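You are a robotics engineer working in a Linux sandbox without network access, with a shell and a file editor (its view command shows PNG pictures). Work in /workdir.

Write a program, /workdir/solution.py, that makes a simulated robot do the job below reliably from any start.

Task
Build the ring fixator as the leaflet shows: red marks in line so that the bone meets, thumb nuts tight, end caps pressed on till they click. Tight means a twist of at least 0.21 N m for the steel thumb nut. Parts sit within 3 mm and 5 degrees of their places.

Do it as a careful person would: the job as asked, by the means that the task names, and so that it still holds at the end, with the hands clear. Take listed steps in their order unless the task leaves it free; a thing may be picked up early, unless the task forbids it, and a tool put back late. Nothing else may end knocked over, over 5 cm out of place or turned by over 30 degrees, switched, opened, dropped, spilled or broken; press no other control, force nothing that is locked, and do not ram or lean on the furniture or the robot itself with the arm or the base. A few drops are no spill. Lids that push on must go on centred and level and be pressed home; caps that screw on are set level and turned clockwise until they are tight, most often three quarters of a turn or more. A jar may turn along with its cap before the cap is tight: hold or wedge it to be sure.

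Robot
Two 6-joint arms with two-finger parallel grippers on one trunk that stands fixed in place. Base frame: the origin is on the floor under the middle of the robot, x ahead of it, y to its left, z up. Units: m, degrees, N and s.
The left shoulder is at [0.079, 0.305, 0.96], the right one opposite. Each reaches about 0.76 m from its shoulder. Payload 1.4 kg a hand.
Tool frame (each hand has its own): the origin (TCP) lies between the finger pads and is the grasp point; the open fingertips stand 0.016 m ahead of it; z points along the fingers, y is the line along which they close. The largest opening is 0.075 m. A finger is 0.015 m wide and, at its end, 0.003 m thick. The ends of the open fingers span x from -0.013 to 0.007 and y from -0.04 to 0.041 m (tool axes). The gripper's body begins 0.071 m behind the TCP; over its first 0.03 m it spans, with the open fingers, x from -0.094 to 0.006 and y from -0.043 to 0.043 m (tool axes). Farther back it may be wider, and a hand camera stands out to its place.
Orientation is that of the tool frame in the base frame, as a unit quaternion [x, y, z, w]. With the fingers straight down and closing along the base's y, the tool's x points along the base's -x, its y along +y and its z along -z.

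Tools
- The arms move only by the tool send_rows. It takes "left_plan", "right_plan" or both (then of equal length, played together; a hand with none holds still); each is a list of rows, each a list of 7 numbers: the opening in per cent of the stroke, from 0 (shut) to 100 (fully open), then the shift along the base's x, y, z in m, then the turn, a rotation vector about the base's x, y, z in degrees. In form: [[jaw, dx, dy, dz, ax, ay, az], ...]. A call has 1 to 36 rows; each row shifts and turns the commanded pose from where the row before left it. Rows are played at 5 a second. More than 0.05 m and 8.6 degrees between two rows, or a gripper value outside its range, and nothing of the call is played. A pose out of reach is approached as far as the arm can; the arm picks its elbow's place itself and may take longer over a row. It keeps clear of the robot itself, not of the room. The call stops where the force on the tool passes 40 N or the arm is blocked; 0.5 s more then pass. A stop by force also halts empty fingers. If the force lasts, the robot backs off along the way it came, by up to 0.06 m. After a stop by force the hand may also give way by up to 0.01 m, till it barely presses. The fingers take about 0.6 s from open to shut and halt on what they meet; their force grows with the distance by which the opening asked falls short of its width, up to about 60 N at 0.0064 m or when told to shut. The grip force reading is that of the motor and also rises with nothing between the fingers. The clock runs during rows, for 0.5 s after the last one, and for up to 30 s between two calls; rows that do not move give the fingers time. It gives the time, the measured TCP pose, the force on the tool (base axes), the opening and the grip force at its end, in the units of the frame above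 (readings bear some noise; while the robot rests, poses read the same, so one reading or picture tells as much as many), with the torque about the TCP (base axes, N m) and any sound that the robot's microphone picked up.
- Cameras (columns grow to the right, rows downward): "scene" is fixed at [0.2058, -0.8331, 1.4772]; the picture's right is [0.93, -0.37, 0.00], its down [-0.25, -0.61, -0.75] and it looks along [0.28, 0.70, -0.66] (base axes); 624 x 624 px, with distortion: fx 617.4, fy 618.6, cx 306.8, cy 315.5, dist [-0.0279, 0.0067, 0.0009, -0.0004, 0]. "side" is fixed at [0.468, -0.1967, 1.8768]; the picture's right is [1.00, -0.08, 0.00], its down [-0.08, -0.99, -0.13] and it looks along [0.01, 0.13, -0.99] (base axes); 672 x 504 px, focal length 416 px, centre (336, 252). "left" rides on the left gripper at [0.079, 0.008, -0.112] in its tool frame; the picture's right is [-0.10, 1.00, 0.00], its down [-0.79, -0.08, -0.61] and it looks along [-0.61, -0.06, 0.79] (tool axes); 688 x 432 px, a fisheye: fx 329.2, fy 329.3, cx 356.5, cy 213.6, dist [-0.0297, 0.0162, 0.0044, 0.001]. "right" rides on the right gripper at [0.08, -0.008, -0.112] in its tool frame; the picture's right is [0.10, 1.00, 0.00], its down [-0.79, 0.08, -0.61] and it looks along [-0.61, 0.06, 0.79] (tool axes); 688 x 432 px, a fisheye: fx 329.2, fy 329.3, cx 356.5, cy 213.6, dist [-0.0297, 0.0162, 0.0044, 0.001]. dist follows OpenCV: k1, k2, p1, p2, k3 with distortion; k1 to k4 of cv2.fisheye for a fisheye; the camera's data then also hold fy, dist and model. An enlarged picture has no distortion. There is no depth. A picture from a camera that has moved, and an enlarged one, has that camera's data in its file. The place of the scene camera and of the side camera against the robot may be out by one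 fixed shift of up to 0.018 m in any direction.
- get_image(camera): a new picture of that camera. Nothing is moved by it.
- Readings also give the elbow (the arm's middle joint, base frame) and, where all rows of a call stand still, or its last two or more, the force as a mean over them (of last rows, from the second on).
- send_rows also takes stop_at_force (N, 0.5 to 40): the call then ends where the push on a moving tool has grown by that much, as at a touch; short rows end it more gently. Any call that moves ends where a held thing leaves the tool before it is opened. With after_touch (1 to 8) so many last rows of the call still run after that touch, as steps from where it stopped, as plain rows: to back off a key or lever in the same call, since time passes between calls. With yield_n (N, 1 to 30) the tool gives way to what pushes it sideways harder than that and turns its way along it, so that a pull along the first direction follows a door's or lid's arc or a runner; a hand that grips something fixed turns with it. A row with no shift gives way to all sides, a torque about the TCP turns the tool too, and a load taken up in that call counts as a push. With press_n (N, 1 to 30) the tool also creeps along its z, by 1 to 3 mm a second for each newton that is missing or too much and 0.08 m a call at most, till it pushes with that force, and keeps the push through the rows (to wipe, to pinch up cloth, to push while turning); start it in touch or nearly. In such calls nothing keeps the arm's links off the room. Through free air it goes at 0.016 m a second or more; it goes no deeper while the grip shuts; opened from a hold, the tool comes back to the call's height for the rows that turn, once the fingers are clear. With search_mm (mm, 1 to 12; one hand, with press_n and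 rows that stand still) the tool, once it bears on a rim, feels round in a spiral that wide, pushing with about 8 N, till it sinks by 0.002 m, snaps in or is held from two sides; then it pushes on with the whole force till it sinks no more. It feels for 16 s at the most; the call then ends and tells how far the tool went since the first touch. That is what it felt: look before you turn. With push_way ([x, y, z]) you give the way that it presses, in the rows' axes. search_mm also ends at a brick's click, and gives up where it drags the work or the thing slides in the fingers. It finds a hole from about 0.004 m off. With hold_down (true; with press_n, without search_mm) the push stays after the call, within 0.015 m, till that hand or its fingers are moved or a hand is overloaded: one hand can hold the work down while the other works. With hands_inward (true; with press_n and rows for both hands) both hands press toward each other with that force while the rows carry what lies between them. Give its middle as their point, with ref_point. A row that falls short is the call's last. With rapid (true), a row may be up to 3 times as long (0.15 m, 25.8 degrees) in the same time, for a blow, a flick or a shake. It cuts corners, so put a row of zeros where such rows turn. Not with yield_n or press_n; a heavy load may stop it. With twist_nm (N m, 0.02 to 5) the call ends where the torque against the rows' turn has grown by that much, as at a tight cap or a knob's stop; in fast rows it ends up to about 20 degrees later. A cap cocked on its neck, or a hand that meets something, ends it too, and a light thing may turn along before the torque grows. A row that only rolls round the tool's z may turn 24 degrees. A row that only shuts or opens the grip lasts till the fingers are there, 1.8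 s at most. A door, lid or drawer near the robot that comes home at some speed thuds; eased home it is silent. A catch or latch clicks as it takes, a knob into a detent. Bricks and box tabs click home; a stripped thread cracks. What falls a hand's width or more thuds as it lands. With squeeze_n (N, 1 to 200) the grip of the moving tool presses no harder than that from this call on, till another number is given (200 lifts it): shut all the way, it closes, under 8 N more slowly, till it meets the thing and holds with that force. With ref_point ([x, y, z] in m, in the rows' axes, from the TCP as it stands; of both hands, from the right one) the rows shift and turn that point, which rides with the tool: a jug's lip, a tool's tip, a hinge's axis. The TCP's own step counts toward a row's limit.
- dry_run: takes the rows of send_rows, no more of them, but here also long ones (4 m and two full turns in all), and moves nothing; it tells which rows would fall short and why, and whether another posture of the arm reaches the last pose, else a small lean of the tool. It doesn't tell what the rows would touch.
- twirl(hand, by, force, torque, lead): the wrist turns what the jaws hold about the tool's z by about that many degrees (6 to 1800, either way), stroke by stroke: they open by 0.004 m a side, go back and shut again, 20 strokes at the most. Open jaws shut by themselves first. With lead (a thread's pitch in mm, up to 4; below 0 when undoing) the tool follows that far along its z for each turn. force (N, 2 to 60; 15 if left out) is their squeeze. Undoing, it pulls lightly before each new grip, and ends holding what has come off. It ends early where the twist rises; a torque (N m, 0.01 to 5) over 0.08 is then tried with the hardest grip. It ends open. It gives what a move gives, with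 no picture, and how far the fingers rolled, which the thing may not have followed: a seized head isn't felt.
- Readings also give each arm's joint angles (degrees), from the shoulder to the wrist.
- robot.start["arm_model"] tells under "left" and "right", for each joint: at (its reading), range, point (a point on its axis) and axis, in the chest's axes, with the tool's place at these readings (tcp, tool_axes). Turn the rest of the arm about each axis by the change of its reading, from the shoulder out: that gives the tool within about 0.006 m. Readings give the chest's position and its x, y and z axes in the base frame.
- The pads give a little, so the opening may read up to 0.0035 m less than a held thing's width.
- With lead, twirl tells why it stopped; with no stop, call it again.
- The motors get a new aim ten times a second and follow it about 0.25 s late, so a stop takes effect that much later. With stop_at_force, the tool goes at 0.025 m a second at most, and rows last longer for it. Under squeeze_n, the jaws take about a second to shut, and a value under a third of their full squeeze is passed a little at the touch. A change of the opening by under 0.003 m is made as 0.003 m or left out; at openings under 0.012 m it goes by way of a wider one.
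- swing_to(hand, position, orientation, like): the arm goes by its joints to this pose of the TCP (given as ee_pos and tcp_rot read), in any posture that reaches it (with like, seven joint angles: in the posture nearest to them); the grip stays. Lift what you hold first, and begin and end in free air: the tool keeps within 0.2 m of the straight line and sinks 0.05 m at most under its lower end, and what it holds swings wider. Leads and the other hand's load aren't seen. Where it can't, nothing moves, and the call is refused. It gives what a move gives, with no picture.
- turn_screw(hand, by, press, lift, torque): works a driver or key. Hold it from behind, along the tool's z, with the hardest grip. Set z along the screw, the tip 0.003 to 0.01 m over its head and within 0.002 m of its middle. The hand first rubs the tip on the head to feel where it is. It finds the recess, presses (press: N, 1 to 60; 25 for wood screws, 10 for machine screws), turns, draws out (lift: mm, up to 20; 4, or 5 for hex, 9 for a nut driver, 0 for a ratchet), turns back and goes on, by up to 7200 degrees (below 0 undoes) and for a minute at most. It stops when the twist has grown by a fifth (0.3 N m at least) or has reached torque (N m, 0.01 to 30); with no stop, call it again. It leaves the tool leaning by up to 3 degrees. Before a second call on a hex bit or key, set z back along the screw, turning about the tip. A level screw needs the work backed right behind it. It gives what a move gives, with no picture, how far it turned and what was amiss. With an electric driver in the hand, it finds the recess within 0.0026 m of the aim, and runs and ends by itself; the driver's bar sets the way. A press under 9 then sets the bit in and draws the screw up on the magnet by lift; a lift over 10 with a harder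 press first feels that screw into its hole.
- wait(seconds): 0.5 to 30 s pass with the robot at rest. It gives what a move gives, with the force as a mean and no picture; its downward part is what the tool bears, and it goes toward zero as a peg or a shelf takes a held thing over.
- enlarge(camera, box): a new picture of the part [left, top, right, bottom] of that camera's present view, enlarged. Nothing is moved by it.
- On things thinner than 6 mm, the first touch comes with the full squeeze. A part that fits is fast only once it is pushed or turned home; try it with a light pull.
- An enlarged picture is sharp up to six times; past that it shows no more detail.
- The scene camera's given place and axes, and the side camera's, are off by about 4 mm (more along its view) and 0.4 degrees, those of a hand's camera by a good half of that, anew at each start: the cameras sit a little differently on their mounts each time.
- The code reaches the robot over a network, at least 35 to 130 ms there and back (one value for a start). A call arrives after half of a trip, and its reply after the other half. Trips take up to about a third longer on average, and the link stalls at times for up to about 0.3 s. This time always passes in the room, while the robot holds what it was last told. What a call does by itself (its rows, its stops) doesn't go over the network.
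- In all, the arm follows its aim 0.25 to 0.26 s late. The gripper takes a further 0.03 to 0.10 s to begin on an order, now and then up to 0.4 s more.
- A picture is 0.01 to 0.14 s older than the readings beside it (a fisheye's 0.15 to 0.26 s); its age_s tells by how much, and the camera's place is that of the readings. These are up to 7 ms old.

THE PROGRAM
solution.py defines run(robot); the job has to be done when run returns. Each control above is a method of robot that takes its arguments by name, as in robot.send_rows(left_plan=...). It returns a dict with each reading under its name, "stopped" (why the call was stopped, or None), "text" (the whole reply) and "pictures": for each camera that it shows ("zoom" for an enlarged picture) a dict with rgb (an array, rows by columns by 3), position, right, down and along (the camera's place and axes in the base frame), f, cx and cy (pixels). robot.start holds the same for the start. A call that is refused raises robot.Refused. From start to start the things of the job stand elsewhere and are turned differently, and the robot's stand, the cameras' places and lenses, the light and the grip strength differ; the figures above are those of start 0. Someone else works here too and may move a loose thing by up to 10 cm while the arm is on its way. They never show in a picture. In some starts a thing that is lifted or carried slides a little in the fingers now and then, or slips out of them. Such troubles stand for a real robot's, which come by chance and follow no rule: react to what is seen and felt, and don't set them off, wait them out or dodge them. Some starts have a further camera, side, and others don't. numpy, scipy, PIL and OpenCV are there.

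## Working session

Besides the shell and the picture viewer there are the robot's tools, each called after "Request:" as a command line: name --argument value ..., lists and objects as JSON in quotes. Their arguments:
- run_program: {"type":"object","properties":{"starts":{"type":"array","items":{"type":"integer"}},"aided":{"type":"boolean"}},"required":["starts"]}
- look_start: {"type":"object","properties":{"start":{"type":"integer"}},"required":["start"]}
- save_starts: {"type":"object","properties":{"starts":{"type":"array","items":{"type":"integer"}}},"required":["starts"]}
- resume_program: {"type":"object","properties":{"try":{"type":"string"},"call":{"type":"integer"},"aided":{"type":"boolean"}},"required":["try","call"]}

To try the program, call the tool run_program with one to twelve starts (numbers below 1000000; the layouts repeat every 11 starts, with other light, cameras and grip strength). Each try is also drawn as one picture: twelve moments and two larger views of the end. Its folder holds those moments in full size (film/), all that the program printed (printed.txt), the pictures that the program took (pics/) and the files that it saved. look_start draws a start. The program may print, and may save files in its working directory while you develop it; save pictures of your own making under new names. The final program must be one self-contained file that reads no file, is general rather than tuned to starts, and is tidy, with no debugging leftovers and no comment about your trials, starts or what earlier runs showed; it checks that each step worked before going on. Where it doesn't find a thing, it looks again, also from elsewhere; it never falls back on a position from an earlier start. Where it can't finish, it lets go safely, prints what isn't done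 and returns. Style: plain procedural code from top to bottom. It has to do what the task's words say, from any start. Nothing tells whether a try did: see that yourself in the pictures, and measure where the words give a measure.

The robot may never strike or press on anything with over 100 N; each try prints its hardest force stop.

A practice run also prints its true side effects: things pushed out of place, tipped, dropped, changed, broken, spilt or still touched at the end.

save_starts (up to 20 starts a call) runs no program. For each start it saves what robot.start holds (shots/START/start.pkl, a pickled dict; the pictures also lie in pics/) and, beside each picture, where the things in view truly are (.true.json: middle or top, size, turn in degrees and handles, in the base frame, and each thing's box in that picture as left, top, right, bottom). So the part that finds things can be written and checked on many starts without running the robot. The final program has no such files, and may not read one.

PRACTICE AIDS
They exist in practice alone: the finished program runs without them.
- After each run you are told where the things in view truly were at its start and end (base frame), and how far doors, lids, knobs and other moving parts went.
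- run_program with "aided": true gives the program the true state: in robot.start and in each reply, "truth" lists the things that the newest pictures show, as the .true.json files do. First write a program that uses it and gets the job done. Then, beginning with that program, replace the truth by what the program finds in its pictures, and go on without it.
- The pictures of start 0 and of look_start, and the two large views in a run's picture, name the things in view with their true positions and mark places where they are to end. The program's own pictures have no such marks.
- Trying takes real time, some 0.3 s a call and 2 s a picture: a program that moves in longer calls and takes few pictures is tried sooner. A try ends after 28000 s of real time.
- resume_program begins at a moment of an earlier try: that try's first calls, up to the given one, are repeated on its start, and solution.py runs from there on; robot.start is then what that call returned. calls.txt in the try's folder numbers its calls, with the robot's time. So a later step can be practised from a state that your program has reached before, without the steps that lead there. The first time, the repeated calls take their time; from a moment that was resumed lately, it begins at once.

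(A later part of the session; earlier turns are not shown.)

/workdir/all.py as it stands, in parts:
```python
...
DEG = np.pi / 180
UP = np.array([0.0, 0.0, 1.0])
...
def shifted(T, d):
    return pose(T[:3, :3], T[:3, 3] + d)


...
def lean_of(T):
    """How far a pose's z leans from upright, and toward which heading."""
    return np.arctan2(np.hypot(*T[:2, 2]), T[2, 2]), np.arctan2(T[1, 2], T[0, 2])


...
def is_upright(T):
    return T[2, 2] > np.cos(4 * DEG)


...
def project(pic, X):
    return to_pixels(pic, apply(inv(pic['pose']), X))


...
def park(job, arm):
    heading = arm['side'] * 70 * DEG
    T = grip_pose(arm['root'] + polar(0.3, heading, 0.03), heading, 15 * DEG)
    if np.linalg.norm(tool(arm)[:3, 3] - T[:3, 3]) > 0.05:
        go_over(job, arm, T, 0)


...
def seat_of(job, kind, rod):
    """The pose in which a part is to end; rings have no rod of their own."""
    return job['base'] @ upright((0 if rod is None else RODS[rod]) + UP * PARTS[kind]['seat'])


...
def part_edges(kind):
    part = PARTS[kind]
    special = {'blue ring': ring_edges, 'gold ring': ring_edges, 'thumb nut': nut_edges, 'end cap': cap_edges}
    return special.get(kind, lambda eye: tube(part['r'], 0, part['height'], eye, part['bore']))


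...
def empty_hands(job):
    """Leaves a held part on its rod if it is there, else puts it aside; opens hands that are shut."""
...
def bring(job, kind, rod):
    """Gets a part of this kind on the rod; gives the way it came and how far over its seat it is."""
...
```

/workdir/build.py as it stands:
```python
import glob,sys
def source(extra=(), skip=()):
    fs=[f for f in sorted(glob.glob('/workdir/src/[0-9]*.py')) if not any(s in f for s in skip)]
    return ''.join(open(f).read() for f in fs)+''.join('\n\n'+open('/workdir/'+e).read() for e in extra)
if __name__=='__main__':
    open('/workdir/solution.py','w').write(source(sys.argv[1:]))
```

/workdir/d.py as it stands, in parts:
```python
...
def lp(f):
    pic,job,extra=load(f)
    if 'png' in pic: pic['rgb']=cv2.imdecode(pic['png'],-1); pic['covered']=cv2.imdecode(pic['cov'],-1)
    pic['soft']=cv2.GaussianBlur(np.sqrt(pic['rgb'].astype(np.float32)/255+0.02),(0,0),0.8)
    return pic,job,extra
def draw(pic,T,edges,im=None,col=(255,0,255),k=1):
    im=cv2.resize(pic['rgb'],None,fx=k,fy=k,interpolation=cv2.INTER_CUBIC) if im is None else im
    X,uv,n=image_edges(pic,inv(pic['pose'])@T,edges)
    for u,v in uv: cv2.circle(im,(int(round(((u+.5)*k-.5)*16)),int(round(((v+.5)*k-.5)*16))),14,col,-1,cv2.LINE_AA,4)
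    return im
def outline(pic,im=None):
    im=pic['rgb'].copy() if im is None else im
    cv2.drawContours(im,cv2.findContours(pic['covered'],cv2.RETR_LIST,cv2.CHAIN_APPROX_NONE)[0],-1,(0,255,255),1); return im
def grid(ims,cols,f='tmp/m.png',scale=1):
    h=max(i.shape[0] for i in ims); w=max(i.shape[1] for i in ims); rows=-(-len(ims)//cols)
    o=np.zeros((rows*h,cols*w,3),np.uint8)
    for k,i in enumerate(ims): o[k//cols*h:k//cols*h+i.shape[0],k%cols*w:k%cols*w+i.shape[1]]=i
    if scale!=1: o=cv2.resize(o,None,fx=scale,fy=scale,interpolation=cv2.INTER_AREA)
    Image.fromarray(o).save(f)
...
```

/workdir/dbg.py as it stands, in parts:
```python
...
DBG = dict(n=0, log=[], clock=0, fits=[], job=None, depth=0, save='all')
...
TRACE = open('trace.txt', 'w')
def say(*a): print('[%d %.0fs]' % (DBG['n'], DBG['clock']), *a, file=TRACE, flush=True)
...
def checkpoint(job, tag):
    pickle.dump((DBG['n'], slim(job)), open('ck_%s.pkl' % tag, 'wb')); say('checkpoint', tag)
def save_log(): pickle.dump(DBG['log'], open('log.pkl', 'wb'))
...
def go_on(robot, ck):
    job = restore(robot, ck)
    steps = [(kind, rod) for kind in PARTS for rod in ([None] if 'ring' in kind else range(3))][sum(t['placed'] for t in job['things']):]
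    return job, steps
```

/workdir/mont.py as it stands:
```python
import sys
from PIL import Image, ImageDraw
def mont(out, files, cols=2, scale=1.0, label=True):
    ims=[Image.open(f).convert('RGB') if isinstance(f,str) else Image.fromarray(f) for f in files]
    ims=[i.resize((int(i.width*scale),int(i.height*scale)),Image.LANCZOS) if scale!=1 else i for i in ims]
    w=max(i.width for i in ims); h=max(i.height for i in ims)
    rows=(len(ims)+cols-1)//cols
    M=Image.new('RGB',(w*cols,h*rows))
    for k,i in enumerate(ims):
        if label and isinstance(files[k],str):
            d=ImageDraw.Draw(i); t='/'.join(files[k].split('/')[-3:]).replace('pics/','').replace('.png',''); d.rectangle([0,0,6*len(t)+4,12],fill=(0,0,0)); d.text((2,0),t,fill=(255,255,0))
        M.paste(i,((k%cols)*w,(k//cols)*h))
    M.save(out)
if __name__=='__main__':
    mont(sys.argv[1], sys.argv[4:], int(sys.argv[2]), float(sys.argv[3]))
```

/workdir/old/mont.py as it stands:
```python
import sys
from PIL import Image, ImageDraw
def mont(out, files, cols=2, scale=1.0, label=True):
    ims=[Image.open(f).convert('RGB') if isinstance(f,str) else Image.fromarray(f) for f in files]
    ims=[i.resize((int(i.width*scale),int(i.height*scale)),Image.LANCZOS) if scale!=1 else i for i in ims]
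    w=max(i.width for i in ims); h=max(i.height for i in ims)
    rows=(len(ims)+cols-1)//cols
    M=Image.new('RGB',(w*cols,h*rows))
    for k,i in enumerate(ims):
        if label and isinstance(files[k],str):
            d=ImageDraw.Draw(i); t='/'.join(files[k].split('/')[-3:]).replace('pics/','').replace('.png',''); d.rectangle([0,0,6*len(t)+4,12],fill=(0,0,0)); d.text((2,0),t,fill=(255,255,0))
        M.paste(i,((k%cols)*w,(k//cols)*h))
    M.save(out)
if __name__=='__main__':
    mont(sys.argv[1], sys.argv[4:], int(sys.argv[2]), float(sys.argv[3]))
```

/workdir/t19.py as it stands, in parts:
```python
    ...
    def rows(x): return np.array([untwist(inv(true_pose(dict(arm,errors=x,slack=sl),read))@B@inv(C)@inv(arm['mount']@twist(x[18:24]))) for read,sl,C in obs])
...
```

```bash
cd /workdir && grep -h "checkpoint collar" runs/034_start*/trace.txt | head -40; sed -n 1,5p runs/034_start97/calls.txt | cut -c1-150; grep -n "" runs/034_start97/calls.txt | sed -n 410,416p | cut -c1-150; cat e35.py e34.py | head -60
```

```text
[320 475s] checkpoint collar0
[353 522s] checkpoint collar1
[380 558s] checkpoint collar2
[347 533s] checkpoint collar0
[377 577s] checkpoint collar1
[401 612s] checkpoint collar2
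[332 525s] checkpoint collar0
[359 567s] checkpoint collar1
[383 605s] checkpoint collar2
[364 549s] checkpoint collar0
[394 594s] checkpoint collar1
[419 633s] checkpoint collar2
[340 529s] checkpoint collar0
[373 579s] checkpoint collar1
[401 624s] checkpoint collar2
[341 506s] checkpoint collar0
[365 542s] checkpoint collar1
[389 576s] checkpoint collar2
[334 521s] checkpoint collar0
[363 572s] checkpoint collar1
[389 615s] checkpoint collar2
[348 536s] checkpoint collar0
[373 575s] checkpoint collar1
[548 979s] checkpoint collar2
[304 445s] checkpoint collar0
[340 498s] checkpoint collar1
[377 550s] checkpoint collar2
[343 525s] checkpoint collar0
[370 566s] checkpoint collar1
[398 606s] checkpoint collar2
1 2.8 s send_rows
2 6.0 s send_rows
3 6.1 s get_image
4 8.3 s send_rows
5 8.4 s get_image
410:410 641.8 s send_rows
411:411 641.9 s enlarge
412:412 645.9 s send_rows
413:413 645.9 s enlarge
414:414 650.5 s send_rows
415:415 650.5 s enlarge
416:416 655.0 s send_rows
from ed import *
sub('66_survey.py','''def recognise(pic, kind, guesses):
    """The thing that the picture shows near one of these poses, or None."""
    lying = guesses[0][2, 2] < 0.5
    T, share = match(pic, kind, guesses, 12, 0.004 if lying else 0.002)
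''','''def recognise(pic, kind, guesses, pixels=12):
    """The thing that the picture shows near one of these poses, or None."""
    lying = guesses[0][2, 2] < 0.5
    T, share = match(pic, kind, guesses, pixels, 0.004 if lying else 0.002)
''')
sub('66_survey.py','''def bare_spots(''','''def spot_on_edge(job, pic, kind, centre):
    """Steel parts that stand like wheels. They are tried where edges run all ways, and count only if an end face shows."""
    part, cell, things = PARTS[kind], 0.001, []
    rest = dict(pic, covered=pic['covered'].copy())
    cover(rest, [block for thing in job['things'] for block in blocks_of(thing['kind'], thing['pose'])])
    X, view, seen = face_view(rest, upright(np.r_[centre[:2], job['table'] + 0.7 * TRAY_T + part['r']]), 0.16, cell)
    field = edge_field(view, 0.02) * cv2.erode(np.uint8(seen), np.ones((5, 5)))[..., None]
    means = cv2.GaussianBlur(np.dstack([field, np.linalg.norm(field, axis=2)]), (0, 0), 0.7 * part['r'] / cell)
    for peak, a in itertools.product(best_places(means[..., 2] - np.linalg.norm(means[..., :2], axis=2), 0.25, 7), np.arange(12) * np.pi / 12):
        thing = recognise(pic, kind, [on_side(kind, X[peak], a)], 20)
        if thing and thing['whole'] and abs(thing['pose'][:3, 2] @ unit(X[peak] - pic['pose'][:3, 3])) > 0.15:
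            things.append(thing)
    return [thing for thing in things if thing['share'] > 0.57]


def bare_spots(''')
sub('66_survey.py','''        guesses.append([leaning(X[peak], np.pi / 2, a) @ upright(-UP * part['height'] / 2) for a in likely])''','''        guesses.append([on_side(kind, X[peak], a) for a in likely])''')
sub('66_survey.py','''                remember(job, thing)
            return
''','''                remember(job, thing)
            for kind in ('collar', 'thumb nut'):
                for thing in spot_on_edge(job, pic, kind, place) if job['failed'] and missing(job, kind) else []:
                    remember(job, thing)
            return
''')
sub('10_geom.py','''def apart(''','''def on_side(kind, middle, toward, lean=np.pi / 2):
    return leaning(middle, lean, toward) @ upright(-UP * PARTS[kind]['height'] / 2)


def apart(''')
sub('80_main.py','''        lying, tipped = (leaning(spot[:3, 3] + UP * z, lean * DEG, a) @ upright(-UP * part['height'] / 2)
                         for z, lean in ((part['r'], 90), (part['r'] + 0.002, 110)))
''','''        lying, tipped = (on_side(kind, spot[:3, 3] + UP * (part['r'] + z), a, lean * DEG) for z, lean in ((0, 90), (0.002, 100)))
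''')
from ed import *
func('55_models.py','nut_edges','''def unhidden(edges, eye, r, z0, z1):
    """Those of the edges that a cylinder does not hide."""
    X, along = edges
    rays = X + np.arange(0.001, 0.03, 0.001)[:, None, None] * unit(eye)
    keep = ~((np.hypot(rays[..., 0], rays[..., 1]) < r) & (rays[..., 2] > z0) & (rays[..., 2] < z1)).any(0)
    return X[keep], along[keep]


def nut_edges(eye):
    toward, aside = np.arctan2(eye[1], eye[0]), np.arccos(min(0.014 / np.hypot(eye[0], eye[1]), 1))
    teeth = [np.round((toward + side * aside) / TOOTH) * TOOTH for side in (-1, 1)]
    parts = [knurl(0.014, 0.0055, eye), knurl(0.014, 0.0145, eye)] + [segment(polar(0.014, a, 0.0055), polar(0.014, a, 0.0145), 12) for a in teeth]
    if eye[2] > 0.015 + 0.06 * np.linalg.norm(eye):
        return join(parts + [knurl(0.0135, 0.015), circle(0.00316, 0.015, 24)])
    if eye[2] < 0.005 - 0.06 * np.linalg.norm(eye):
```

```bash
cd /workdir && cat > e22.py <<'E'
import glob
RNG = np.random.default_rng(); LEFT = {'collar': 3, 'thumb nut': 3}
_pick = pick_up
def pick_up(job, way):
    _pick(job, way); kind = way['thing']['kind']
    if LEFT.get(kind, 0) > 0 and is_upright(way['start']) and RNG.random() < 0.8: LEFT[kind] -= 1; DBG['slip'] = way['arm']['hand'] + '_plan'
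class Slipper:
    def __init__(s, r): s._r = r; s.start = r.start; s.Refused = r.Refused
    def __getattr__(s, name): return getattr(s._r, name)
    def send_rows(s, **kw):
        key = DBG.get('slip')
        if key not in kw or len(kw[key]) < 9: return s._r.send_rows(**kw)
        DBG['slip'] = None; k = int(RNG.integers(2, 7)); rows = kw[key]
        say('SLIP at row', k)
        r = s._r.send_rows(**{key: rows[:k - 2] + [[100] + r[1:] for r in rows[k - 2:k + 1]] + [[100] + [0] * 6] * 3 + [[0] * 7] * 8})
        return dict(r, stopped='slip put in')
def which(robot):
    best = []
    for f in glob.glob('/workdir/runs/034_start*/trace.txt'):
        for l in open(f):
            if 'checkpoint collar0' in l or 'checkpoint collar2' in l and '97' in f:
                best.append((abs(float(l.split()[1][:-2]) - robot.start['clock']), f[:-9] + 'ck_%s.pkl' % l.split()[-1]))
    return min(best)[1]
def run(robot):
    try:
        ck = which(robot); say(ck, robot.start['clock'])
        job, steps = go_on(robot, ck); job['robot'] = Slipper(job['robot'])
        if 'collar2' in ck: LEFT.clear(); steps = steps[:1]
        for kind, rod in steps[:6]:
            checkpoint(job, '%s%s' % (kind.replace(' ', '_'), rod)); save_log()
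            way, z = bring(job, kind, rod)
            way['thing'].update(placed=True, rod=rod, pose=shifted(seat_of(job, kind, rod), UP * z))
        print('built')
    except Unfinished as e: print('Stopped', e, kind, rod); empty_hands(job)
    except Exception: traceback.print_exc(file=TRACE); traceback.print_exc()
    for arm in job['arms'].values(): park(job, arm)
    print('calls', DBG['n'], 'clock', DBG['clock']); save_log()
_print = print
def print(*a, **k):
    if k or not str(a[0]).startswith('Trying again'): _print(*a, **k)
E
python3 build.py dbg.py e22.py; grep "checkpoint collar0" runs/034_start*/trace.txt; python3 lint.py; awk 'length>150' src/*.py | wc -l
```

```text
runs/034_start100/trace.txt:[320 475s] checkpoint collar0
runs/034_start101/trace.txt:[347 533s] checkpoint collar0
runs/034_start102/trace.txt:[332 525s] checkpoint collar0
runs/034_start103/trace.txt:[364 549s] checkpoint collar0
runs/034_start104/trace.txt:[340 529s] checkpoint collar0
runs/034_start95/trace.txt:[341 506s] checkpoint collar0
runs/034_start96/trace.txt:[334 521s] checkpoint collar0
runs/034_start97/trace.txt:[348 536s] checkpoint collar0
runs/034_start98/trace.txt:[304 445s] checkpoint collar0
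runs/034_start99/trace.txt:[343 525s] checkpoint collar0
unused local border in sample
unused local side in gripper_blocks
unused local wide in gripper_blocks
unused local z in gripper_blocks
unused local thick in gripper_blocks
unused local job in prepare
unused local step in paced
unused local aside in approach
unused local goal in approach
unused local z in disc
unused local but in obstacles
unused local z0 in flanks
unused local z1 in flanks
unused local n in flanks
unused local corners in base_edges
unused local toward in nut_edges
unused local aside in nut_edges
unused local r in outline_of
unused local X in standing_guesses
unused local X in lying_guesses
unused local middle in variants
unused local places in bare_spots
unused local kind in loose
unused local things in forget
unused local reach in note_place
unused local a in blocks_of
unused local rod in rods_edges
unused local line in slide_down
unused local z in press_cap
unused local p in swing
unused local tilt in swing
unused local push in swing
unused local rings in standing_places
unused local rod in lying_places
unused local rod in way_to_stand
unused local others in way_to_stand
unused local ok in keep
unused local a in fresh
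unused local k in fresh
unused local X in shot
unused local n in shot
unused local s in lambda
unused local T in lambda
unused local a in lambda
unused local k in lambda
unused local s in lambda
unused local robot in lambda
unused local r in lambda
unused local s in lambda
unused local job in lambda
unused local known in lambda
unused local r in cal_after
unused local s in cal_after
unused local s in lambda
unused local half in lambda
unused local r in lambda
unused local s in lambda
unused local near in lambda
unused local job in lambda
unused local arm in lambda
unused local m in lambda
unused local r in lambda
unused local job in lambda
unused local arm in lambda
unused local m in lambda
unused local job in lambda
unused local r in lambda
unused local job in lambda
unused local s in frame_after
unused local pic in frame_after
unused local s in lambda
unused local job in lambda
unused local arm in lambda
unused local rod in lambda
unused local job in lambda
unused local r in lambda
unused local s in lambda
unused local job in lambda
unused local s in lambda
unused local job in lambda
unused local a in lambda
unused local s in lambda
unused local job in lambda
unused local rod in lambda
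unused local a in lambda
unused local job in lambda
unused local r in lambda
unused local s in lambda
unused local job in lambda
unused local a in lambda
unused local job in lambda
unused local s in lambda
unused local a in lambda
unused local r in swing_after
unused local s in swing_after
unused local job in swing_after
unused local p in swing_after
unused local tilt in swing_after
unused local first in swing_after
unused local last in swing_after
unused local rest in swing_after
unused local r in lambda
unused local s in lambda
unused local a in lambda
unused local a in lambda
unused local s in lambda
unused local a in lambda
unused globals ['Image', 'os', 'sys', 'time']
longest line 339 lines 2050
0
```

Request:
resume_program --try "034_start97" --call 548

```text
start 97: the program ran to its end; ended at 1037 s after 15 calls; force stops 0; side effects: none; picture: runs/035_start97/film.png
truly, at the start (base frame, m): fixator base middle [0.533, 0.0, 0.826], turned -90.0 degrees; blue fixator ring middle [0.548, 0.2, 0.788], turned -35.0 degrees; gold fixator ring middle [0.529, -0.235, 0.786], turned -165.0 degrees; long spacer middle [0.46, 0.368, 0.775], turned -93.0 degrees; short spacer middle [0.463, 0.423, 0.768], turned -93.0 degrees; steel collar middle [0.498, -0.377, 0.752], turned -83.0 degrees; long spacer middle [0.514, 0.365, 0.775], turned -93.0 degrees; short spacer middle [0.517, 0.42, 0.768], turned -93.0 degrees; steel collar middle [0.552, -0.371, 0.752], turned -83.0 degrees; long spacer middle [0.569, 0.362, 0.775], turned -93.0 degrees; short spacer middle [0.572, 0.417, 0.768], turned -93.0 degrees; steel collar middle [0.607, -0.364, 0.752], turned -83.0 degrees; steel thumb nut middle [0.503, -0.427, 0.755], turned -83.0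 degrees; end cap middle [0.509, -0.477, 0.756], turned -83.0 degrees; steel thumb nut middle [0.558, -0.42, 0.755], turned -83.0 degrees; end cap middle [0.564, -0.47, 0.756], turned -83.0 degrees
truly, at the end (base frame, m): fixator base middle [0.533, 0.0, 0.826], turned -90.0 degrees; blue fixator ring middle [0.533, 0.0, 0.816], turned -90.0 degrees; gold fixator ring middle [0.533, 0.0, 0.875], turned -90.0 degrees; long spacer middle [0.503, 0.051, 0.841], turned -58.0 degrees; short spacer middle [0.503, -0.052, 0.788], turned -153.0 degrees; steel collar middle [0.529, -0.396, 0.756], turned 167.0 degrees; long spacer middle [0.503, -0.053, 0.841], turned -71.0 degrees; short spacer middle [0.592, 0.0, 0.788], turned -66.0 degrees; steel collar middle [0.594, 0.0, 0.879], turned 24.0 degrees; long spacer middle [0.593, -0.001, 0.841], turned -62.0 degrees; short spacer middle [0.502, 0.052, 0.788], turned -98.0 degrees; steel collar middle [0.502, 0.052, 0.879], turned 14.0 degrees; steel thumb nut middle [0.503, -0.427, 0.755], turned -83.0 degrees; end cap middle [0.509, -0.477, 0.756], turned -83.0 degrees; steel thumb nut middle [0.558, -0.42, 0.755], turned -83.0 degrees; end cap middle [0.564, -0.47, 0.756], turned -83.0 degrees
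Stopped no collar is to be found that can be brought to its place collar 2
calls 563 clock 1036.9
```

Request:
resume_program --try "034_start95" --call 341

```text
start 95: the program ran to its end; ended at 893 s after 220 calls; force stops 0; side effects: none; picture: runs/036_start95/film.png
truly, at the start (base frame, m): fixator base middle [0.483, -0.05, 0.826], turned -90.0 degrees; blue fixator ring middle [0.531, 0.146, 0.788], turned -6.0 degrees; gold fixator ring middle [0.464, -0.254, 0.786], turned -178.0 degrees; long spacer middle [0.471, 0.331, 0.775], turned -98.0 degrees; short spacer middle [0.478, 0.386, 0.768], turned -98.0 degrees; steel collar middle [0.501, -0.403, 0.752], turned -81.0 degrees; long spacer middle [0.525, 0.324, 0.775], turned -98.0 degrees; short spacer middle [0.533, 0.378, 0.768], turned -98.0 degrees; steel collar middle [0.555, -0.394, 0.752], turned -81.0 degrees; long spacer middle [0.58, 0.316, 0.775], turned -98.0 degrees; short spacer middle [0.587, 0.371, 0.768], turned -98.0 degrees; steel collar middle [0.61, -0.386, 0.752], turned -81.0 degrees; steel thumb nut middle [0.509, -0.452, 0.755], turned -81.0 degrees; end cap middle [0.517, -0.502, 0.756], turned -81.0 degrees; steel thumb nut middle [0.563, -0.444, 0.755], turned -81.0 degrees; end cap middle [0.571, -0.493, 0.756], turned -81.0 degrees
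truly, at the end (base frame, m): fixator base middle [0.483, -0.05, 0.826], turned -90.0 degrees; blue fixator ring middle [0.483, -0.05, 0.816], turned -90.0 degrees; gold fixator ring middle [0.484, -0.05, 0.875], turned -90.0 degrees; long spacer middle [0.543, -0.051, 0.841], turned -68.0 degrees; short spacer middle [0.543, -0.05, 0.788], turned -91.0 degrees; steel collar middle [0.453, 0.001, 0.879], turned 38.0 degrees; long spacer middle [0.453, -0.102, 0.841], turned -79.0 degrees; short spacer middle [0.452, -0.102, 0.788], turned -84.0 degrees; steel collar middle [0.543, -0.05, 0.879], turned 11.0 degrees; long spacer middle [0.453, 0.001, 0.841], turned -100.0 degrees; short spacer middle [0.453, 0.001, 0.788], turned -122.0 degrees; steel collar middle [0.452, -0.102, 0.879], turned 25.0 degrees; steel thumb nut middle [0.453, -0.102, 0.897], turned -162.0 degrees; end cap middle [0.517, -0.502, 0.756], turned -81.0 degrees; steel thumb nut middle [0.453, 0.002, 0.897], turned 34.0 degrees; end cap middle [0.571, -0.493, 0.756], turned -81.0 degrees
built
calls 561 clock 893.3
```

Request:
resume_program --try "034_start98" --call 304

```text
start 98: the program ran to its end; ended at 1553 s after 403 calls; force stops 0; side effects: none; picture: runs/037_start98/film.png
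truly, at the start (base frame, m): fixator base middle [0.533, 0.2, 0.826], turned -90.0 degrees; blue fixator ring middle [0.446, 0.397, 0.788], turned -70.0 degrees; gold fixator ring middle [0.522, 0.011, 0.786], turned -169.0 degrees; long spacer middle [0.424, 0.578, 0.775], turned -85.0 degrees; short spacer middle [0.419, 0.633, 0.768], turned -85.0 degrees; steel collar middle [0.46, -0.152, 0.752], turned -83.0 degrees; long spacer middle [0.479, 0.583, 0.775], turned -85.0 degrees; short spacer middle [0.474, 0.638, 0.768], turned -85.0 degrees; steel collar middle [0.515, -0.145, 0.752], turned -83.0 degrees; long spacer middle [0.533, 0.588, 0.775], turned -85.0 degrees; short spacer middle [0.529, 0.642, 0.768], turned -85.0 degrees; steel collar middle [0.569, -0.138, 0.752], turned -83.0 degrees; steel thumb nut middle [0.466, -0.201, 0.755], turned -83.0 degrees; end cap middle [0.472, -0.251, 0.756], turned -83.0 degrees; steel thumb nut middle [0.521, -0.194, 0.755], turned -83.0 degrees; end cap middle [0.527, -0.244, 0.756], turned -83.0 degrees
truly, at the end (base frame, m): fixator base middle [0.533, 0.2, 0.826], turned -90.0 degrees; blue fixator ring middle [0.533, 0.199, 0.816], turned -90.0 degrees; gold fixator ring middle [0.533, 0.2, 0.875], turned -89.0 degrees; long spacer middle [0.504, 0.148, 0.841], turned 173.0 degrees; short spacer middle [0.504, 0.148, 0.788], turned -173.0 degrees; steel collar middle [0.503, 0.252, 0.879], turned -152.0 degrees; long spacer middle [0.503, 0.252, 0.841], turned -147.0 degrees; short spacer middle [0.593, 0.2, 0.788], turned -132.0 degrees; steel collar middle [0.593, 0.2, 0.879], turned -64.0 degrees; long spacer middle [0.593, 0.199, 0.841], turned -86.0 degrees; short spacer middle [0.502, 0.252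, 0.788], turned -141.0 degrees; steel collar middle [0.503, 0.148, 0.879], turned -19.0 degrees; steel thumb nut middle [0.383, -0.312, 0.754], turned -2.0 degrees; end cap middle [0.472, -0.251, 0.756], turned -83.0 degrees; steel thumb nut middle [0.593, 0.2, 0.897], turned -95.0 degrees; end cap middle [0.527, -0.244, 0.756], turned -83.0 degrees
Stopped no thumb nut is to be found that can be brought to its place thumb nut 2
calls 707 clock 1553.2
```

Request:
resume_program --try "034_start100" --call 320

```text
start 100: the program ran to its end; ended at 1060 s after 311 calls; force stops 0; side effects: none; picture: runs/038_start100/film.png
truly, at the start (base frame, m): fixator base middle [0.433, 0.2, 0.826], turned -90.0 degrees; blue fixator ring middle [0.449, 0.4, 0.788], turned -35.0 degrees; gold fixator ring middle [0.555, -0.011, 0.786], turned -161.0 degrees; long spacer middle [0.472, 0.578, 0.775], turned -94.0 degrees; short spacer middle [0.476, 0.632, 0.768], turned -94.0 degrees; steel collar middle [0.281, -0.145, 0.752], turned -89.0 degrees; long spacer middle [0.527, 0.574, 0.775], turned -94.0 degrees; short spacer middle [0.531, 0.628, 0.768], turned -94.0 degrees; steel collar middle [0.336, -0.144, 0.752], turned -89.0 degrees; long spacer middle [0.582, 0.57, 0.775], turned -94.0 degrees; short spacer middle [0.586, 0.624, 0.768], turned -94.0 degrees; steel collar middle [0.391, -0.143, 0.752], turned -89.0 degrees; steel thumb nut middle [0.282, -0.195, 0.755], turned -89.0 degrees; end cap middle [0.283, -0.245, 0.756], turned -89.0 degrees; steel thumb nut middle [0.337, -0.194, 0.755], turned -89.0 degrees; end cap middle [0.337, -0.244, 0.756], turned -89.0 degrees
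truly, at the end (base frame, m): fixator base middle [0.433, 0.2, 0.826], turned -90.0 degrees; blue fixator ring middle [0.434, 0.199, 0.816], turned -90.0 degrees; gold fixator ring middle [0.433, 0.199, 0.875], turned -90.0 degrees; long spacer middle [0.493, 0.2, 0.841], turned -153.0 degrees; short spacer middle [0.493, 0.2, 0.788], turned -151.0 degrees; steel collar middle [0.403, 0.148, 0.879], turned -81.0 degrees; long spacer middle [0.403, 0.252, 0.841], turned -135.0 degrees; short spacer middle [0.403, 0.252, 0.788], turned 179.0 degrees; steel collar middle [0.403, 0.251, 0.879], turned -83.0 degrees; long spacer middle [0.403, 0.148, 0.841], turned -173.0 degrees; short spacer middle [0.403, 0.148, 0.788], turned 168.0 degrees; steel collar middle [0.493, 0.2, 0.879], turned -76.0 degrees; steel thumb nut middle [0.403, 0.252, 0.897], turned -71.0 degrees; end cap middle [0.282, -0.245, 0.756], turned -89.0 degrees; steel thumb nut middle [0.403, 0.148, 0.897], turned -141.0 degrees; end cap middle [0.337, -0.244, 0.756], turned -89.0 degrees
built
calls 631 clock 1059.9
```

```bash
cd /workdir; cut -c1-220 runs/035_start97/trace.txt | tail -20; for r in 036_start95 037_start98 038_start100; do echo == $r; grep -E "SLIP|!!|>> way|pick |checkpoint" runs/$r/trace.txt | cut -c1-170; done
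```

```text
[0 0s] /workdir/runs/034_start97/ck_collar2.pkl 978.9
[548 0s] checkpoint collar2
[551 989s] spot [0.6    0.1955 0.7593] []
[551 989s] surveyed True [('end cap', [0.57, -0.479, 0.747]), ('thumb nut', [0.509, -0.435, 0.747]), ('thumb nut', [0.564, -0.428, 0.747]), ('end cap', [0.625, -0.472, 0.747]), ('thumb nut', [0.619, -0.421, 0.747]), ('en
[551 989s] >> way_to_stand None
[551 989s] >> way_to_clear None
[553 1003s] spot [0.38   0.36   0.7593] []
[555 1007s] spot [0.38   0.18   0.7593] []
[557 1011s] spot [0.38   0.     0.7593] []
[560 1021s] spot [ 0.38   -0.18    0.7593] []
[562 1025s] spot [ 0.38   -0.36    0.7593] [('end cap', 0.94)]
[562 1025s] >> way_to_stand None
[562 1025s] >> way_to_clear None
[562 1025s] !! Unfinished in find_way: no collar is to be found that can be brought to its place
[562 1025s] >> empty_hands
== 036_start95
[341 0s] checkpoint collar0
[341 0s] pick collar right [ 0.5476 -0.4022  0.7468] tilt/pick/place/drop/cost [ 35. -75.  24.   1.  -2.]
[363 538s] checkpoint collar1
[363 538s] pick collar right [ 0.4931 -0.4104  0.7468] tilt/pick/place/drop/cost [ 35. -81.  39.   1.  -2.]
[403 594s] checkpoint collar2
[403 594s] pick collar right [ 0.6024 -0.3941  0.7468] tilt/pick/place/drop/cost [ 35. -48.  48.   1.  -2.]
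[429 632s] checkpoint thumb_nut0
[429 632s] pick thumb nut right [ 0.6104 -0.4439  0.7468] tilt/pick/place/drop/cost [ 35. -36.  27.   0.  -2.]
[455 671s] checkpoint thumb_nut1
[455 671s] pick thumb nut right [ 0.5008 -0.4605  0.7468] tilt/pick/place/drop/cost [ 35. -87.  42.   0.  -2.]
[465 690s] SLIP at row 5
[466 694s] !! Mishap in play: the part has slipped out of the fingers
[475 723s] pick thumb nut right [ 0.5004 -0.4601  0.7468] tilt/pick/place/drop/cost [ 35. -87.  42.   0.  -2.]
[483 741s] SLIP at row 6
[484 746s] !! Mishap in play: the part has slipped out of the fingers
[493 764s] pick thumb nut right [ 0.4975 -0.4598  0.7468] tilt/pick/place/drop/cost [ 35. -87.  42.   0.  -2.]
[501 783s] SLIP at row 5
[502 787s] !! Mishap in play: the part has slipped out of the fingers
[511 815s] pick thumb nut right [ 0.5563 -0.4522  0.7468] tilt/pick/place/drop/cost [ 35. -75.  42.   0.  -2.]
[532 849s] checkpoint thumb_nut2
[532 849s] pick thumb nut right [ 0.4232 -0.4408  0.7468] tilt/pick/place/drop/cost [ 35. -87.  42.   0.  -2.]
== 037_start98
[304 0s] checkpoint collar0
[304 0s] pick collar left [ 0.4684 -0.1568  0.7458] tilt/pick/place/drop/cost [ 35. -48. -21.   1.  -2.]
[313 461s] SLIP at row 2
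[314 464s] !! Mishap in play: the part has slipped out of the fingers
[322 483s] pick collar left [ 0.4664 -0.1536  0.7458] tilt/pick/place/drop/cost [ 35. -75. -21.   1.  -2.]
[331 506s] SLIP at row 2
[332 510s] !! Mishap in play: the part has slipped out of the fingers
[340 529s] pick collar left [ 0.4636 -0.1522  0.7458] tilt/pick/place/drop/cost [ 35. -21. -21.   1.  -2.]
[351 556s] SLIP at row 2
[352 560s] !! Mishap in play: the part has slipped out of the fingers
[360 579s] pick collar left [ 0.5222 -0.1488  0.7458] tilt/pick/place/drop/cost [ 40. -45. -27.   2.  -1.]
[391 631s] checkpoint collar1
[391 631s] pick collar left [ 0.4612 -0.1511  0.7458] tilt/pick/place/drop/cost [ 50.   6. -54.   1.   0.]
[427 681s] checkpoint collar2
[427 681s] pick collar right [ 0.5773 -0.1412  0.7458] tilt/pick/place/drop/cost [ 45. -24.  45.   1.  -0.]
[453 723s] checkpoint thumb_nut0
[453 723s] pick thumb nut left [ 0.4742 -0.2055  0.7458] tilt/pick/place/drop/cost [ 45. -51. -54.   0.  -1.]
[466 754s] SLIP at row 2
[467 758s] !! Mishap in play: the part has slipped out of the fingers
[475 778s] pick thumb nut left [ 0.4713 -0.2028  0.7458] tilt/pick/place/drop/cost [ 45. -24. -54.   0.  -0.]
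[492 818s] SLIP at row 5
[493 822s] !! Mishap in play: the part has slipped out of the fingers
[501 841s] pick thumb nut left [ 0.5291 -0.1978  0.7458] tilt/pick/place/drop/cost [ 50. -48. -60.   0.   0.]
[515 874s] SLIP at row 3
[516 878s] !! Mishap in play: the part has slipped out of the fingers
[532 953s] pick thumb nut left [ 0.5254 -0.1942  0.7458] tilt/pick/place/drop/cost [ 50. -48. -60.   0.   4.]
[564 1008s] checkpoint thumb_nut1
[564 1008s] >> way_to_stand thumb nut right lean 0 tilt 35 pick -45 place 57 drop 0 cost -4.8 goal [ 0.44  -0.08   0.738] lean 0
[564 1008s] pick thumb nut right [ 0.5836 -0.1911  0.7458] tilt/pick/place/drop/cost [ 35. -45.  57.   0.  -5.]
[584 1052s] pick thumb nut left [ 0.4386 -0.0801  0.7376] tilt/pick/place/drop/cost [ 35. -99. -48.   0.  -2.]
[613 1099s] checkpoint thumb_nut2
[613 1099s] >> way_to_stand None
[613 1099s] >> way_to_clear thumb nut right lean 180 tilt -135 pick 45 place 90 drop 0 cost -3.3 goal [ 0.4   -0.313  0.755] lean 100
[613 1099s] pick thumb nut right [ 0.4663 -0.1555  0.7608] tilt/pick/place/drop/cost [-135.   45.   90.    0.   -3.]
[633 1142s] pick thumb nut right [ 0.3996 -0.3125  0.7554] tilt/pick/place/drop/cost [ 65. -90.  15.   0.  -2.]
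[636 1151s] !! Unseen in locate: the thumb nut is not where it was
[678 1414s] pick thumb nut right [ 0.3895 -0.3057  0.7574] tilt/pick/place/drop/cost [ 55. -90.  30.   0.   2.]
[680 1431s] !! Unseen in locate: the thumb nut is not where it was
[694 1489s] >> way_to_stand None
[694 1489s] >> way_to_clear None
[706 1543s] >> way_to_stand None
[706 1543s] >> way_to_clear None
[706 1543s] !! Unfinished in find_way: no thumb nut is to be found that can be brought to its place
== 038_start100
[320 0s] checkpoint collar0
[320 0s] pick collar left [ 0.4081 -0.1389  0.7432] tilt/pick/place/drop/cost [ 35. -96. -27.   1.  -2.]
[329 492s] SLIP at row 2
[330 496s] !! Mishap in play: the part has slipped out of the fingers
[338 515s] pick collar left [ 0.4071 -0.1367  0.7432] tilt/pick/place/drop/cost [ 35. -69. -27.   1.  -2.]
[348 540s] SLIP at row 4
[349 544s] !! Mishap in play: the part has slipped out of the fingers
[357 562s] pick collar left [ 0.3538 -0.1406  0.7432] tilt/pick/place/drop/cost [ 35. -78. -27.   1.  -2.]
[366 585s] SLIP at row 6
[367 590s] !! Mishap in play: the part has slipped out of the fingers
[375 608s] pick collar left [ 0.3507 -0.1375  0.7432] tilt/pick/place/drop/cost [ 35. -78. -27.   1.  -2.]
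[378 622s] !! Unseen in locate: the collar is not where it was
[383 638s] pick collar left [ 0.4041 -0.1357  0.7432] tilt/pick/place/drop/cost [ 35. -42. -27.   1.  -2.]
[408 681s] checkpoint collar1
[408 681s] pick collar left [ 0.3284 -0.1581  0.7432] tilt/pick/place/drop/cost [ 35. -78. -60.   1.  -2.]
[435 722s] checkpoint collar2
[435 722s] pick collar left [ 0.299  -0.1415  0.7432] tilt/pick/place/drop/cost [ 35. -78. -69.   1.  -1.]
[484 784s] checkpoint thumb_nut0
[484 784s] pick thumb nut left [ 0.4105 -0.1883  0.7432] tilt/pick/place/drop/cost [ 35. -60. -51.   0.  -2.]
[509 821s] checkpoint thumb_nut1
[509 821s] pick thumb nut left [ 0.356  -0.19    0.7432] tilt/pick/place/drop/cost [ 35. -78. -60.   0.  -2.]
[521 843s] SLIP at row 2
[522 847s] !! Mishap in play: the part has slipped out of the fingers
[530 866s] pick thumb nut left [ 0.3007 -0.1917  0.7432] tilt/pick/place/drop/cost [ 35. -78. -60.   0.  -2.]
[561 917s] checkpoint thumb_nut2
[561 917s] pick thumb nut right [ 0.3512 -0.1872  0.7432] tilt/pick/place/drop/cost [35. 78. 54.  0. -2.]
[570 938s] SLIP at row 5
[571 942s] !! Mishap in play: the part has slipped out of the fingers
[578 953s] pick thumb nut left [ 0.3528 -0.1845  0.7432] tilt/pick/place/drop/cost [  35. -105.  -69.    0.   -1.]
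[593 988s] SLIP at row 3
[594 992s] !! Mishap in play: the part has slipped out of the fingers
[602 1011s] pick thumb nut right [ 0.3485 -0.1801  0.7432] tilt/pick/place/drop/cost [ 35. 105.  54.   0.  -0.]
```

```bash
cd /workdir && sed -n '/613 1099s\] checkpoint/,$p' runs/037_start98/trace.txt | cut -c1-230 | grep -v "\[\]$" | head -60; ls runs/037_start98/p_06*; sed -n 40,80p d.py
```

```text
[613 1099s] checkpoint thumb_nut2
[613 1099s] >> way_to_stand None
[613 1099s] >> way_to_clear thumb nut right lean 180 tilt -135 pick 45 place 90 drop 0 cost -3.3 goal [ 0.4   -0.313  0.755] lean 100
[613 1099s] pick thumb nut right [ 0.4663 -0.1555  0.7608] tilt/pick/place/drop/cost [-135.   45.   90.    0.   -3.]
[616 1113s]  locate 0.86 [-0.9  1.5  0.9] colour 0.92
[620 1120s]  locate 0.82 [ 0.5 -1.6  0.1] colour 0.67
[623 1124s]  picked F [-0.4  0.2 -1. ] Tq [ 0.01 -0.02  0.02] op 26.9
[623 1124s] >> set_down
[625 1130s]  hold 0.77 [-2.1  0.4  0.7] mm [-0.3  0.  -0.5] deg op 26.9
[630 1138s]  slid [-0.4  0.1  0.3] of 4.0 F [-0.8 -0.5  5.2] Tq [-0.06  0.01  0.01] op 26.9
[633 1142s] pick thumb nut right [ 0.3996 -0.3125  0.7554] tilt/pick/place/drop/cost [ 65. -90.  15.   0.  -2.]
[636 1151s] !! Unseen in locate: the thumb nut is not where it was
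[636 1151s]  locate 0.89 [0. 0. 0.] colour 0.92
[636 1151s] >> recover
[636 1151s] >> empty_hands
[636 1151s] >> look_again
[640 1167s] spot [ 0.3996 -0.3125  0.7578] [('end cap', 0.96), ('end cap', 0.95)]
[642 1177s] spot [ 0.3996 -0.3125  0.7578] [('end cap', 0.96), ('end cap', 0.96)]
[646 1195s] spot [ 0.42   -0.2028  0.7578] [('end cap', 0.95)]
[648 1208s] spot [ 0.6    -0.2028  0.7578] [('end cap', 0.98), ('end cap', 0.98), ('end cap', 0.93)]
[650 1217s] spot [ 0.6    -0.0028  0.7578] [('collar', 0.74)]
[676 1404s] spot [ 0.6    -0.2028  0.7578] [('end cap', 0.99), ('end cap', 0.96), ('end cap', 0.94)]
[678 1414s] spot [ 0.42   -0.2028  0.7578] [('end cap', 0.96), ('end cap', 0.95), ('end cap', 0.94)]
[678 1414s] surveyed True [('end cap', [0.59, -0.24, 0.746]), ('end cap', [0.481, -0.255, 0.746]), ('end cap', [0.536, -0.248, 0.746]), ('thumb nut', [0.39, -0.306, 0.757])]
[678 1414s] pick thumb nut right [ 0.3895 -0.3057  0.7574] tilt/pick/place/drop/cost [ 55. -90.  30.   0.   2.]
[680 1431s] !! Unseen in locate: the thumb nut is not where it was
[680 1431s]  locate 0.82 [0. 0. 0.] colour 0.83
[680 1431s] >> recover
[680 1431s] >> empty_hands
[680 1431s] >> look_again
[684 1445s] spot [ 0.3895 -0.3057  0.7578] [('end cap', 0.96), ('end cap', 0.95)]
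[686 1455s] spot [ 0.3895 -0.3057  0.7578] [('end cap', 0.96), ('end cap', 0.96)]
[690 1469s] spot [ 0.42   -0.2028  0.7578] [('end cap', 0.95)]
[692 1480s] spot [ 0.6    -0.2028  0.7578] [('end cap', 0.98), ('end cap', 0.98), ('end cap', 0.94)]
[694 1489s] surveyed True [('end cap', [0.59, -0.24, 0.746]), ('end cap', [0.481, -0.255, 0.746]), ('end cap', [0.536, -0.248, 0.746]), ('thumb nut', [0.757, 0.151, 0.758])]
[694 1489s] >> way_to_stand None
[694 1489s] >> way_to_clear None
[704 1538s] spot [ 0.38   -0.18    0.7578] [('end cap', 0.96), ('end cap', 0.96)]
[706 1543s] spot [ 0.38   -0.36    0.7578] [('end cap', 0.96)]
[706 1543s] >> way_to_stand None
[706 1543s] >> way_to_clear None
[706 1543s] !! Unfinished in find_way: no thumb nut is to be found that can be brought to its place
[706 1543s] >> empty_hands
runs/037_start98/p_0600_hold.pkl
runs/037_start98/p_0601_frame.pkl
runs/037_start98/p_0603_hold.pkl
runs/037_start98/p_0604_frame.pkl
runs/037_start98/p_0612_frame.pkl
runs/037_start98/p_0613_height.pkl
runs/037_start98/p_0616_locate.pkl
runs/037_start98/p_0620_locate.pkl
runs/037_start98/p_0625_hold.pkl
runs/037_start98/p_0636_locate.pkl
runs/037_start98/p_0638_spot.pkl
runs/037_start98/p_0640_spot.pkl
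runs/037_start98/p_0642_spot.pkl
runs/037_start98/p_0644_spot.pkl
runs/037_start98/p_0646_spot.pkl
runs/037_start98/p_0648_spot.pkl
runs/037_start98/p_0650_spot.pkl
runs/037_start98/p_0652_spot.pkl
runs/037_start98/p_0655_spot.pkl
runs/037_start98/p_0657_spot.pkl
runs/037_start98/p_0659_spot.pkl
runs/037_start98/p_0661_spot.pkl
runs/037_start98/p_0663_spot.pkl
runs/037_start98/p_0665_spot.pkl
runs/037_start98/p_0667_spot.pkl
runs/037_start98/p_0669_spot.pkl
runs/037_start98/p_0672_spot.pkl
runs/037_start98/p_0674_spot.pkl
runs/037_start98/p_0676_spot.pkl
runs/037_start98/p_0678_spot.pkl
runs/037_start98/p_0680_locate.pkl
runs/037_start98/p_0682_spot.pkl
runs/037_start98/p_0684_spot.pkl
runs/037_start98/p_0686_spot.pkl
runs/037_start98/p_0688_spot.pkl
runs/037_start98/p_0690_spot.pkl
runs/037_start98/p_0692_spot.pkl
runs/037_start98/p_0694_spot.pkl
runs/037_start98/p_0697_spot.pkl
    im=pic['rgb'].copy() if im is None else im
    cv2.drawContours(im,cv2.findContours(pic['covered'],cv2.RETR_LIST,cv2.CHAIN_APPROX_NONE)[0],-1,(0,255,255),1); return im
def grid(ims,cols,f='tmp/m.png',scale=1):
    h=max(i.shape[0] for i in ims); w=max(i.shape[1] for i in ims); rows=-(-len(ims)//cols)
    o=np.zeros((rows*h,cols*w,3),np.uint8)
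    for k,i in enumerate(ims): o[k//cols*h:k//cols*h+i.shape[0],k%cols*w:k%cols*w+i.shape[1]]=i
    if scale!=1: o=cv2.resize(o,None,fx=scale,fy=scale,interpolation=cv2.INTER_AREA)
    Image.fromarray(o).save(f)
def unsoft(v): return np.uint8(np.clip(v**2-0.02,0,1)*255)
class Replay:
    """Plays a try's replies back, whatever is asked."""
    Refused=KeyError
    def __init__(s,run):
        s.run=run; s.log=load(run+'/log.pkl'); s.i=0
        s.files=sorted(f for f in glob.glob(run+'/pics/*.png') if not os.path.basename(f).startswith('000')); s.k=0
        s.start=load(run+'/start.pkl') if os.path.exists(run+'/start.pkl') else None
    def pic(s,f):
        p={k:(np.array(v) if isinstance(v,list) else v) for k,v in json.load(open(f[:-4]+'.json')).items()}
        p['rgb']=np.array(Image.open(f).convert('RGB')); return p
    def __getattr__(s,name):
        def call(**kw):
            n,nm,k,r=s.log[s.i]; s.i+=1
            assert nm==name,(n,nm,name)
            r=dict(r)
            if name in('get_image','enlarge'):
                f=s.files[s.k]; s.k+=1; r['pictures']={os.path.basename(f)[4:-4]:s.pic(f)}
            return r
        return call
```

```bash
cd /workdir && cat > t82.py <<'E'
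from d import *
ims=[]
for f in ('p_0625_hold','p_0636_locate','p_0680_locate'):
    pic,job,ex=lp('runs/037_start98/%s.pkl'%f); T=ex['T']
    ims.append(cv2.resize(outline(pic,draw(pic,T,part_edges('thumb nut'))),(400,400),interpolation=cv2.INTER_AREA)); print(f,ex['share'],T[:3,3],np.array(lean_of(T))/DEG)
P=np.array([0.391,-0.312,0.752])
for f in ('p_0638_spot','p_0640_spot','p_0642_spot','p_0682_spot','p_0684_spot'):
    pic,job,ex=lp('runs/037_start98/%s.pkl'%f); u,v=project(pic,P).astype(int)
    ims.append(cv2.resize(np.pad(pic['rgb'],((70,70),(70,70),(0,0)))[v:v+140,u:u+140],(400,400),interpolation=cv2.INTER_CUBIC))
grid(ims,4)
E
python3 t82.py
```

```text
p_0625_hold 0.7699115044247787 [ 0.3986 -0.3113  0.7748] [100.2942 -89.8017]
p_0636_locate 0.8933333333333333 [ 0.3916 -0.3102  0.7541] [ 90.2187 -91.7305]
p_0680_locate 0.8223684210526315 [ 0.3912 -0.3083  0.754 ] [ 89.9686 -91.3593]
```

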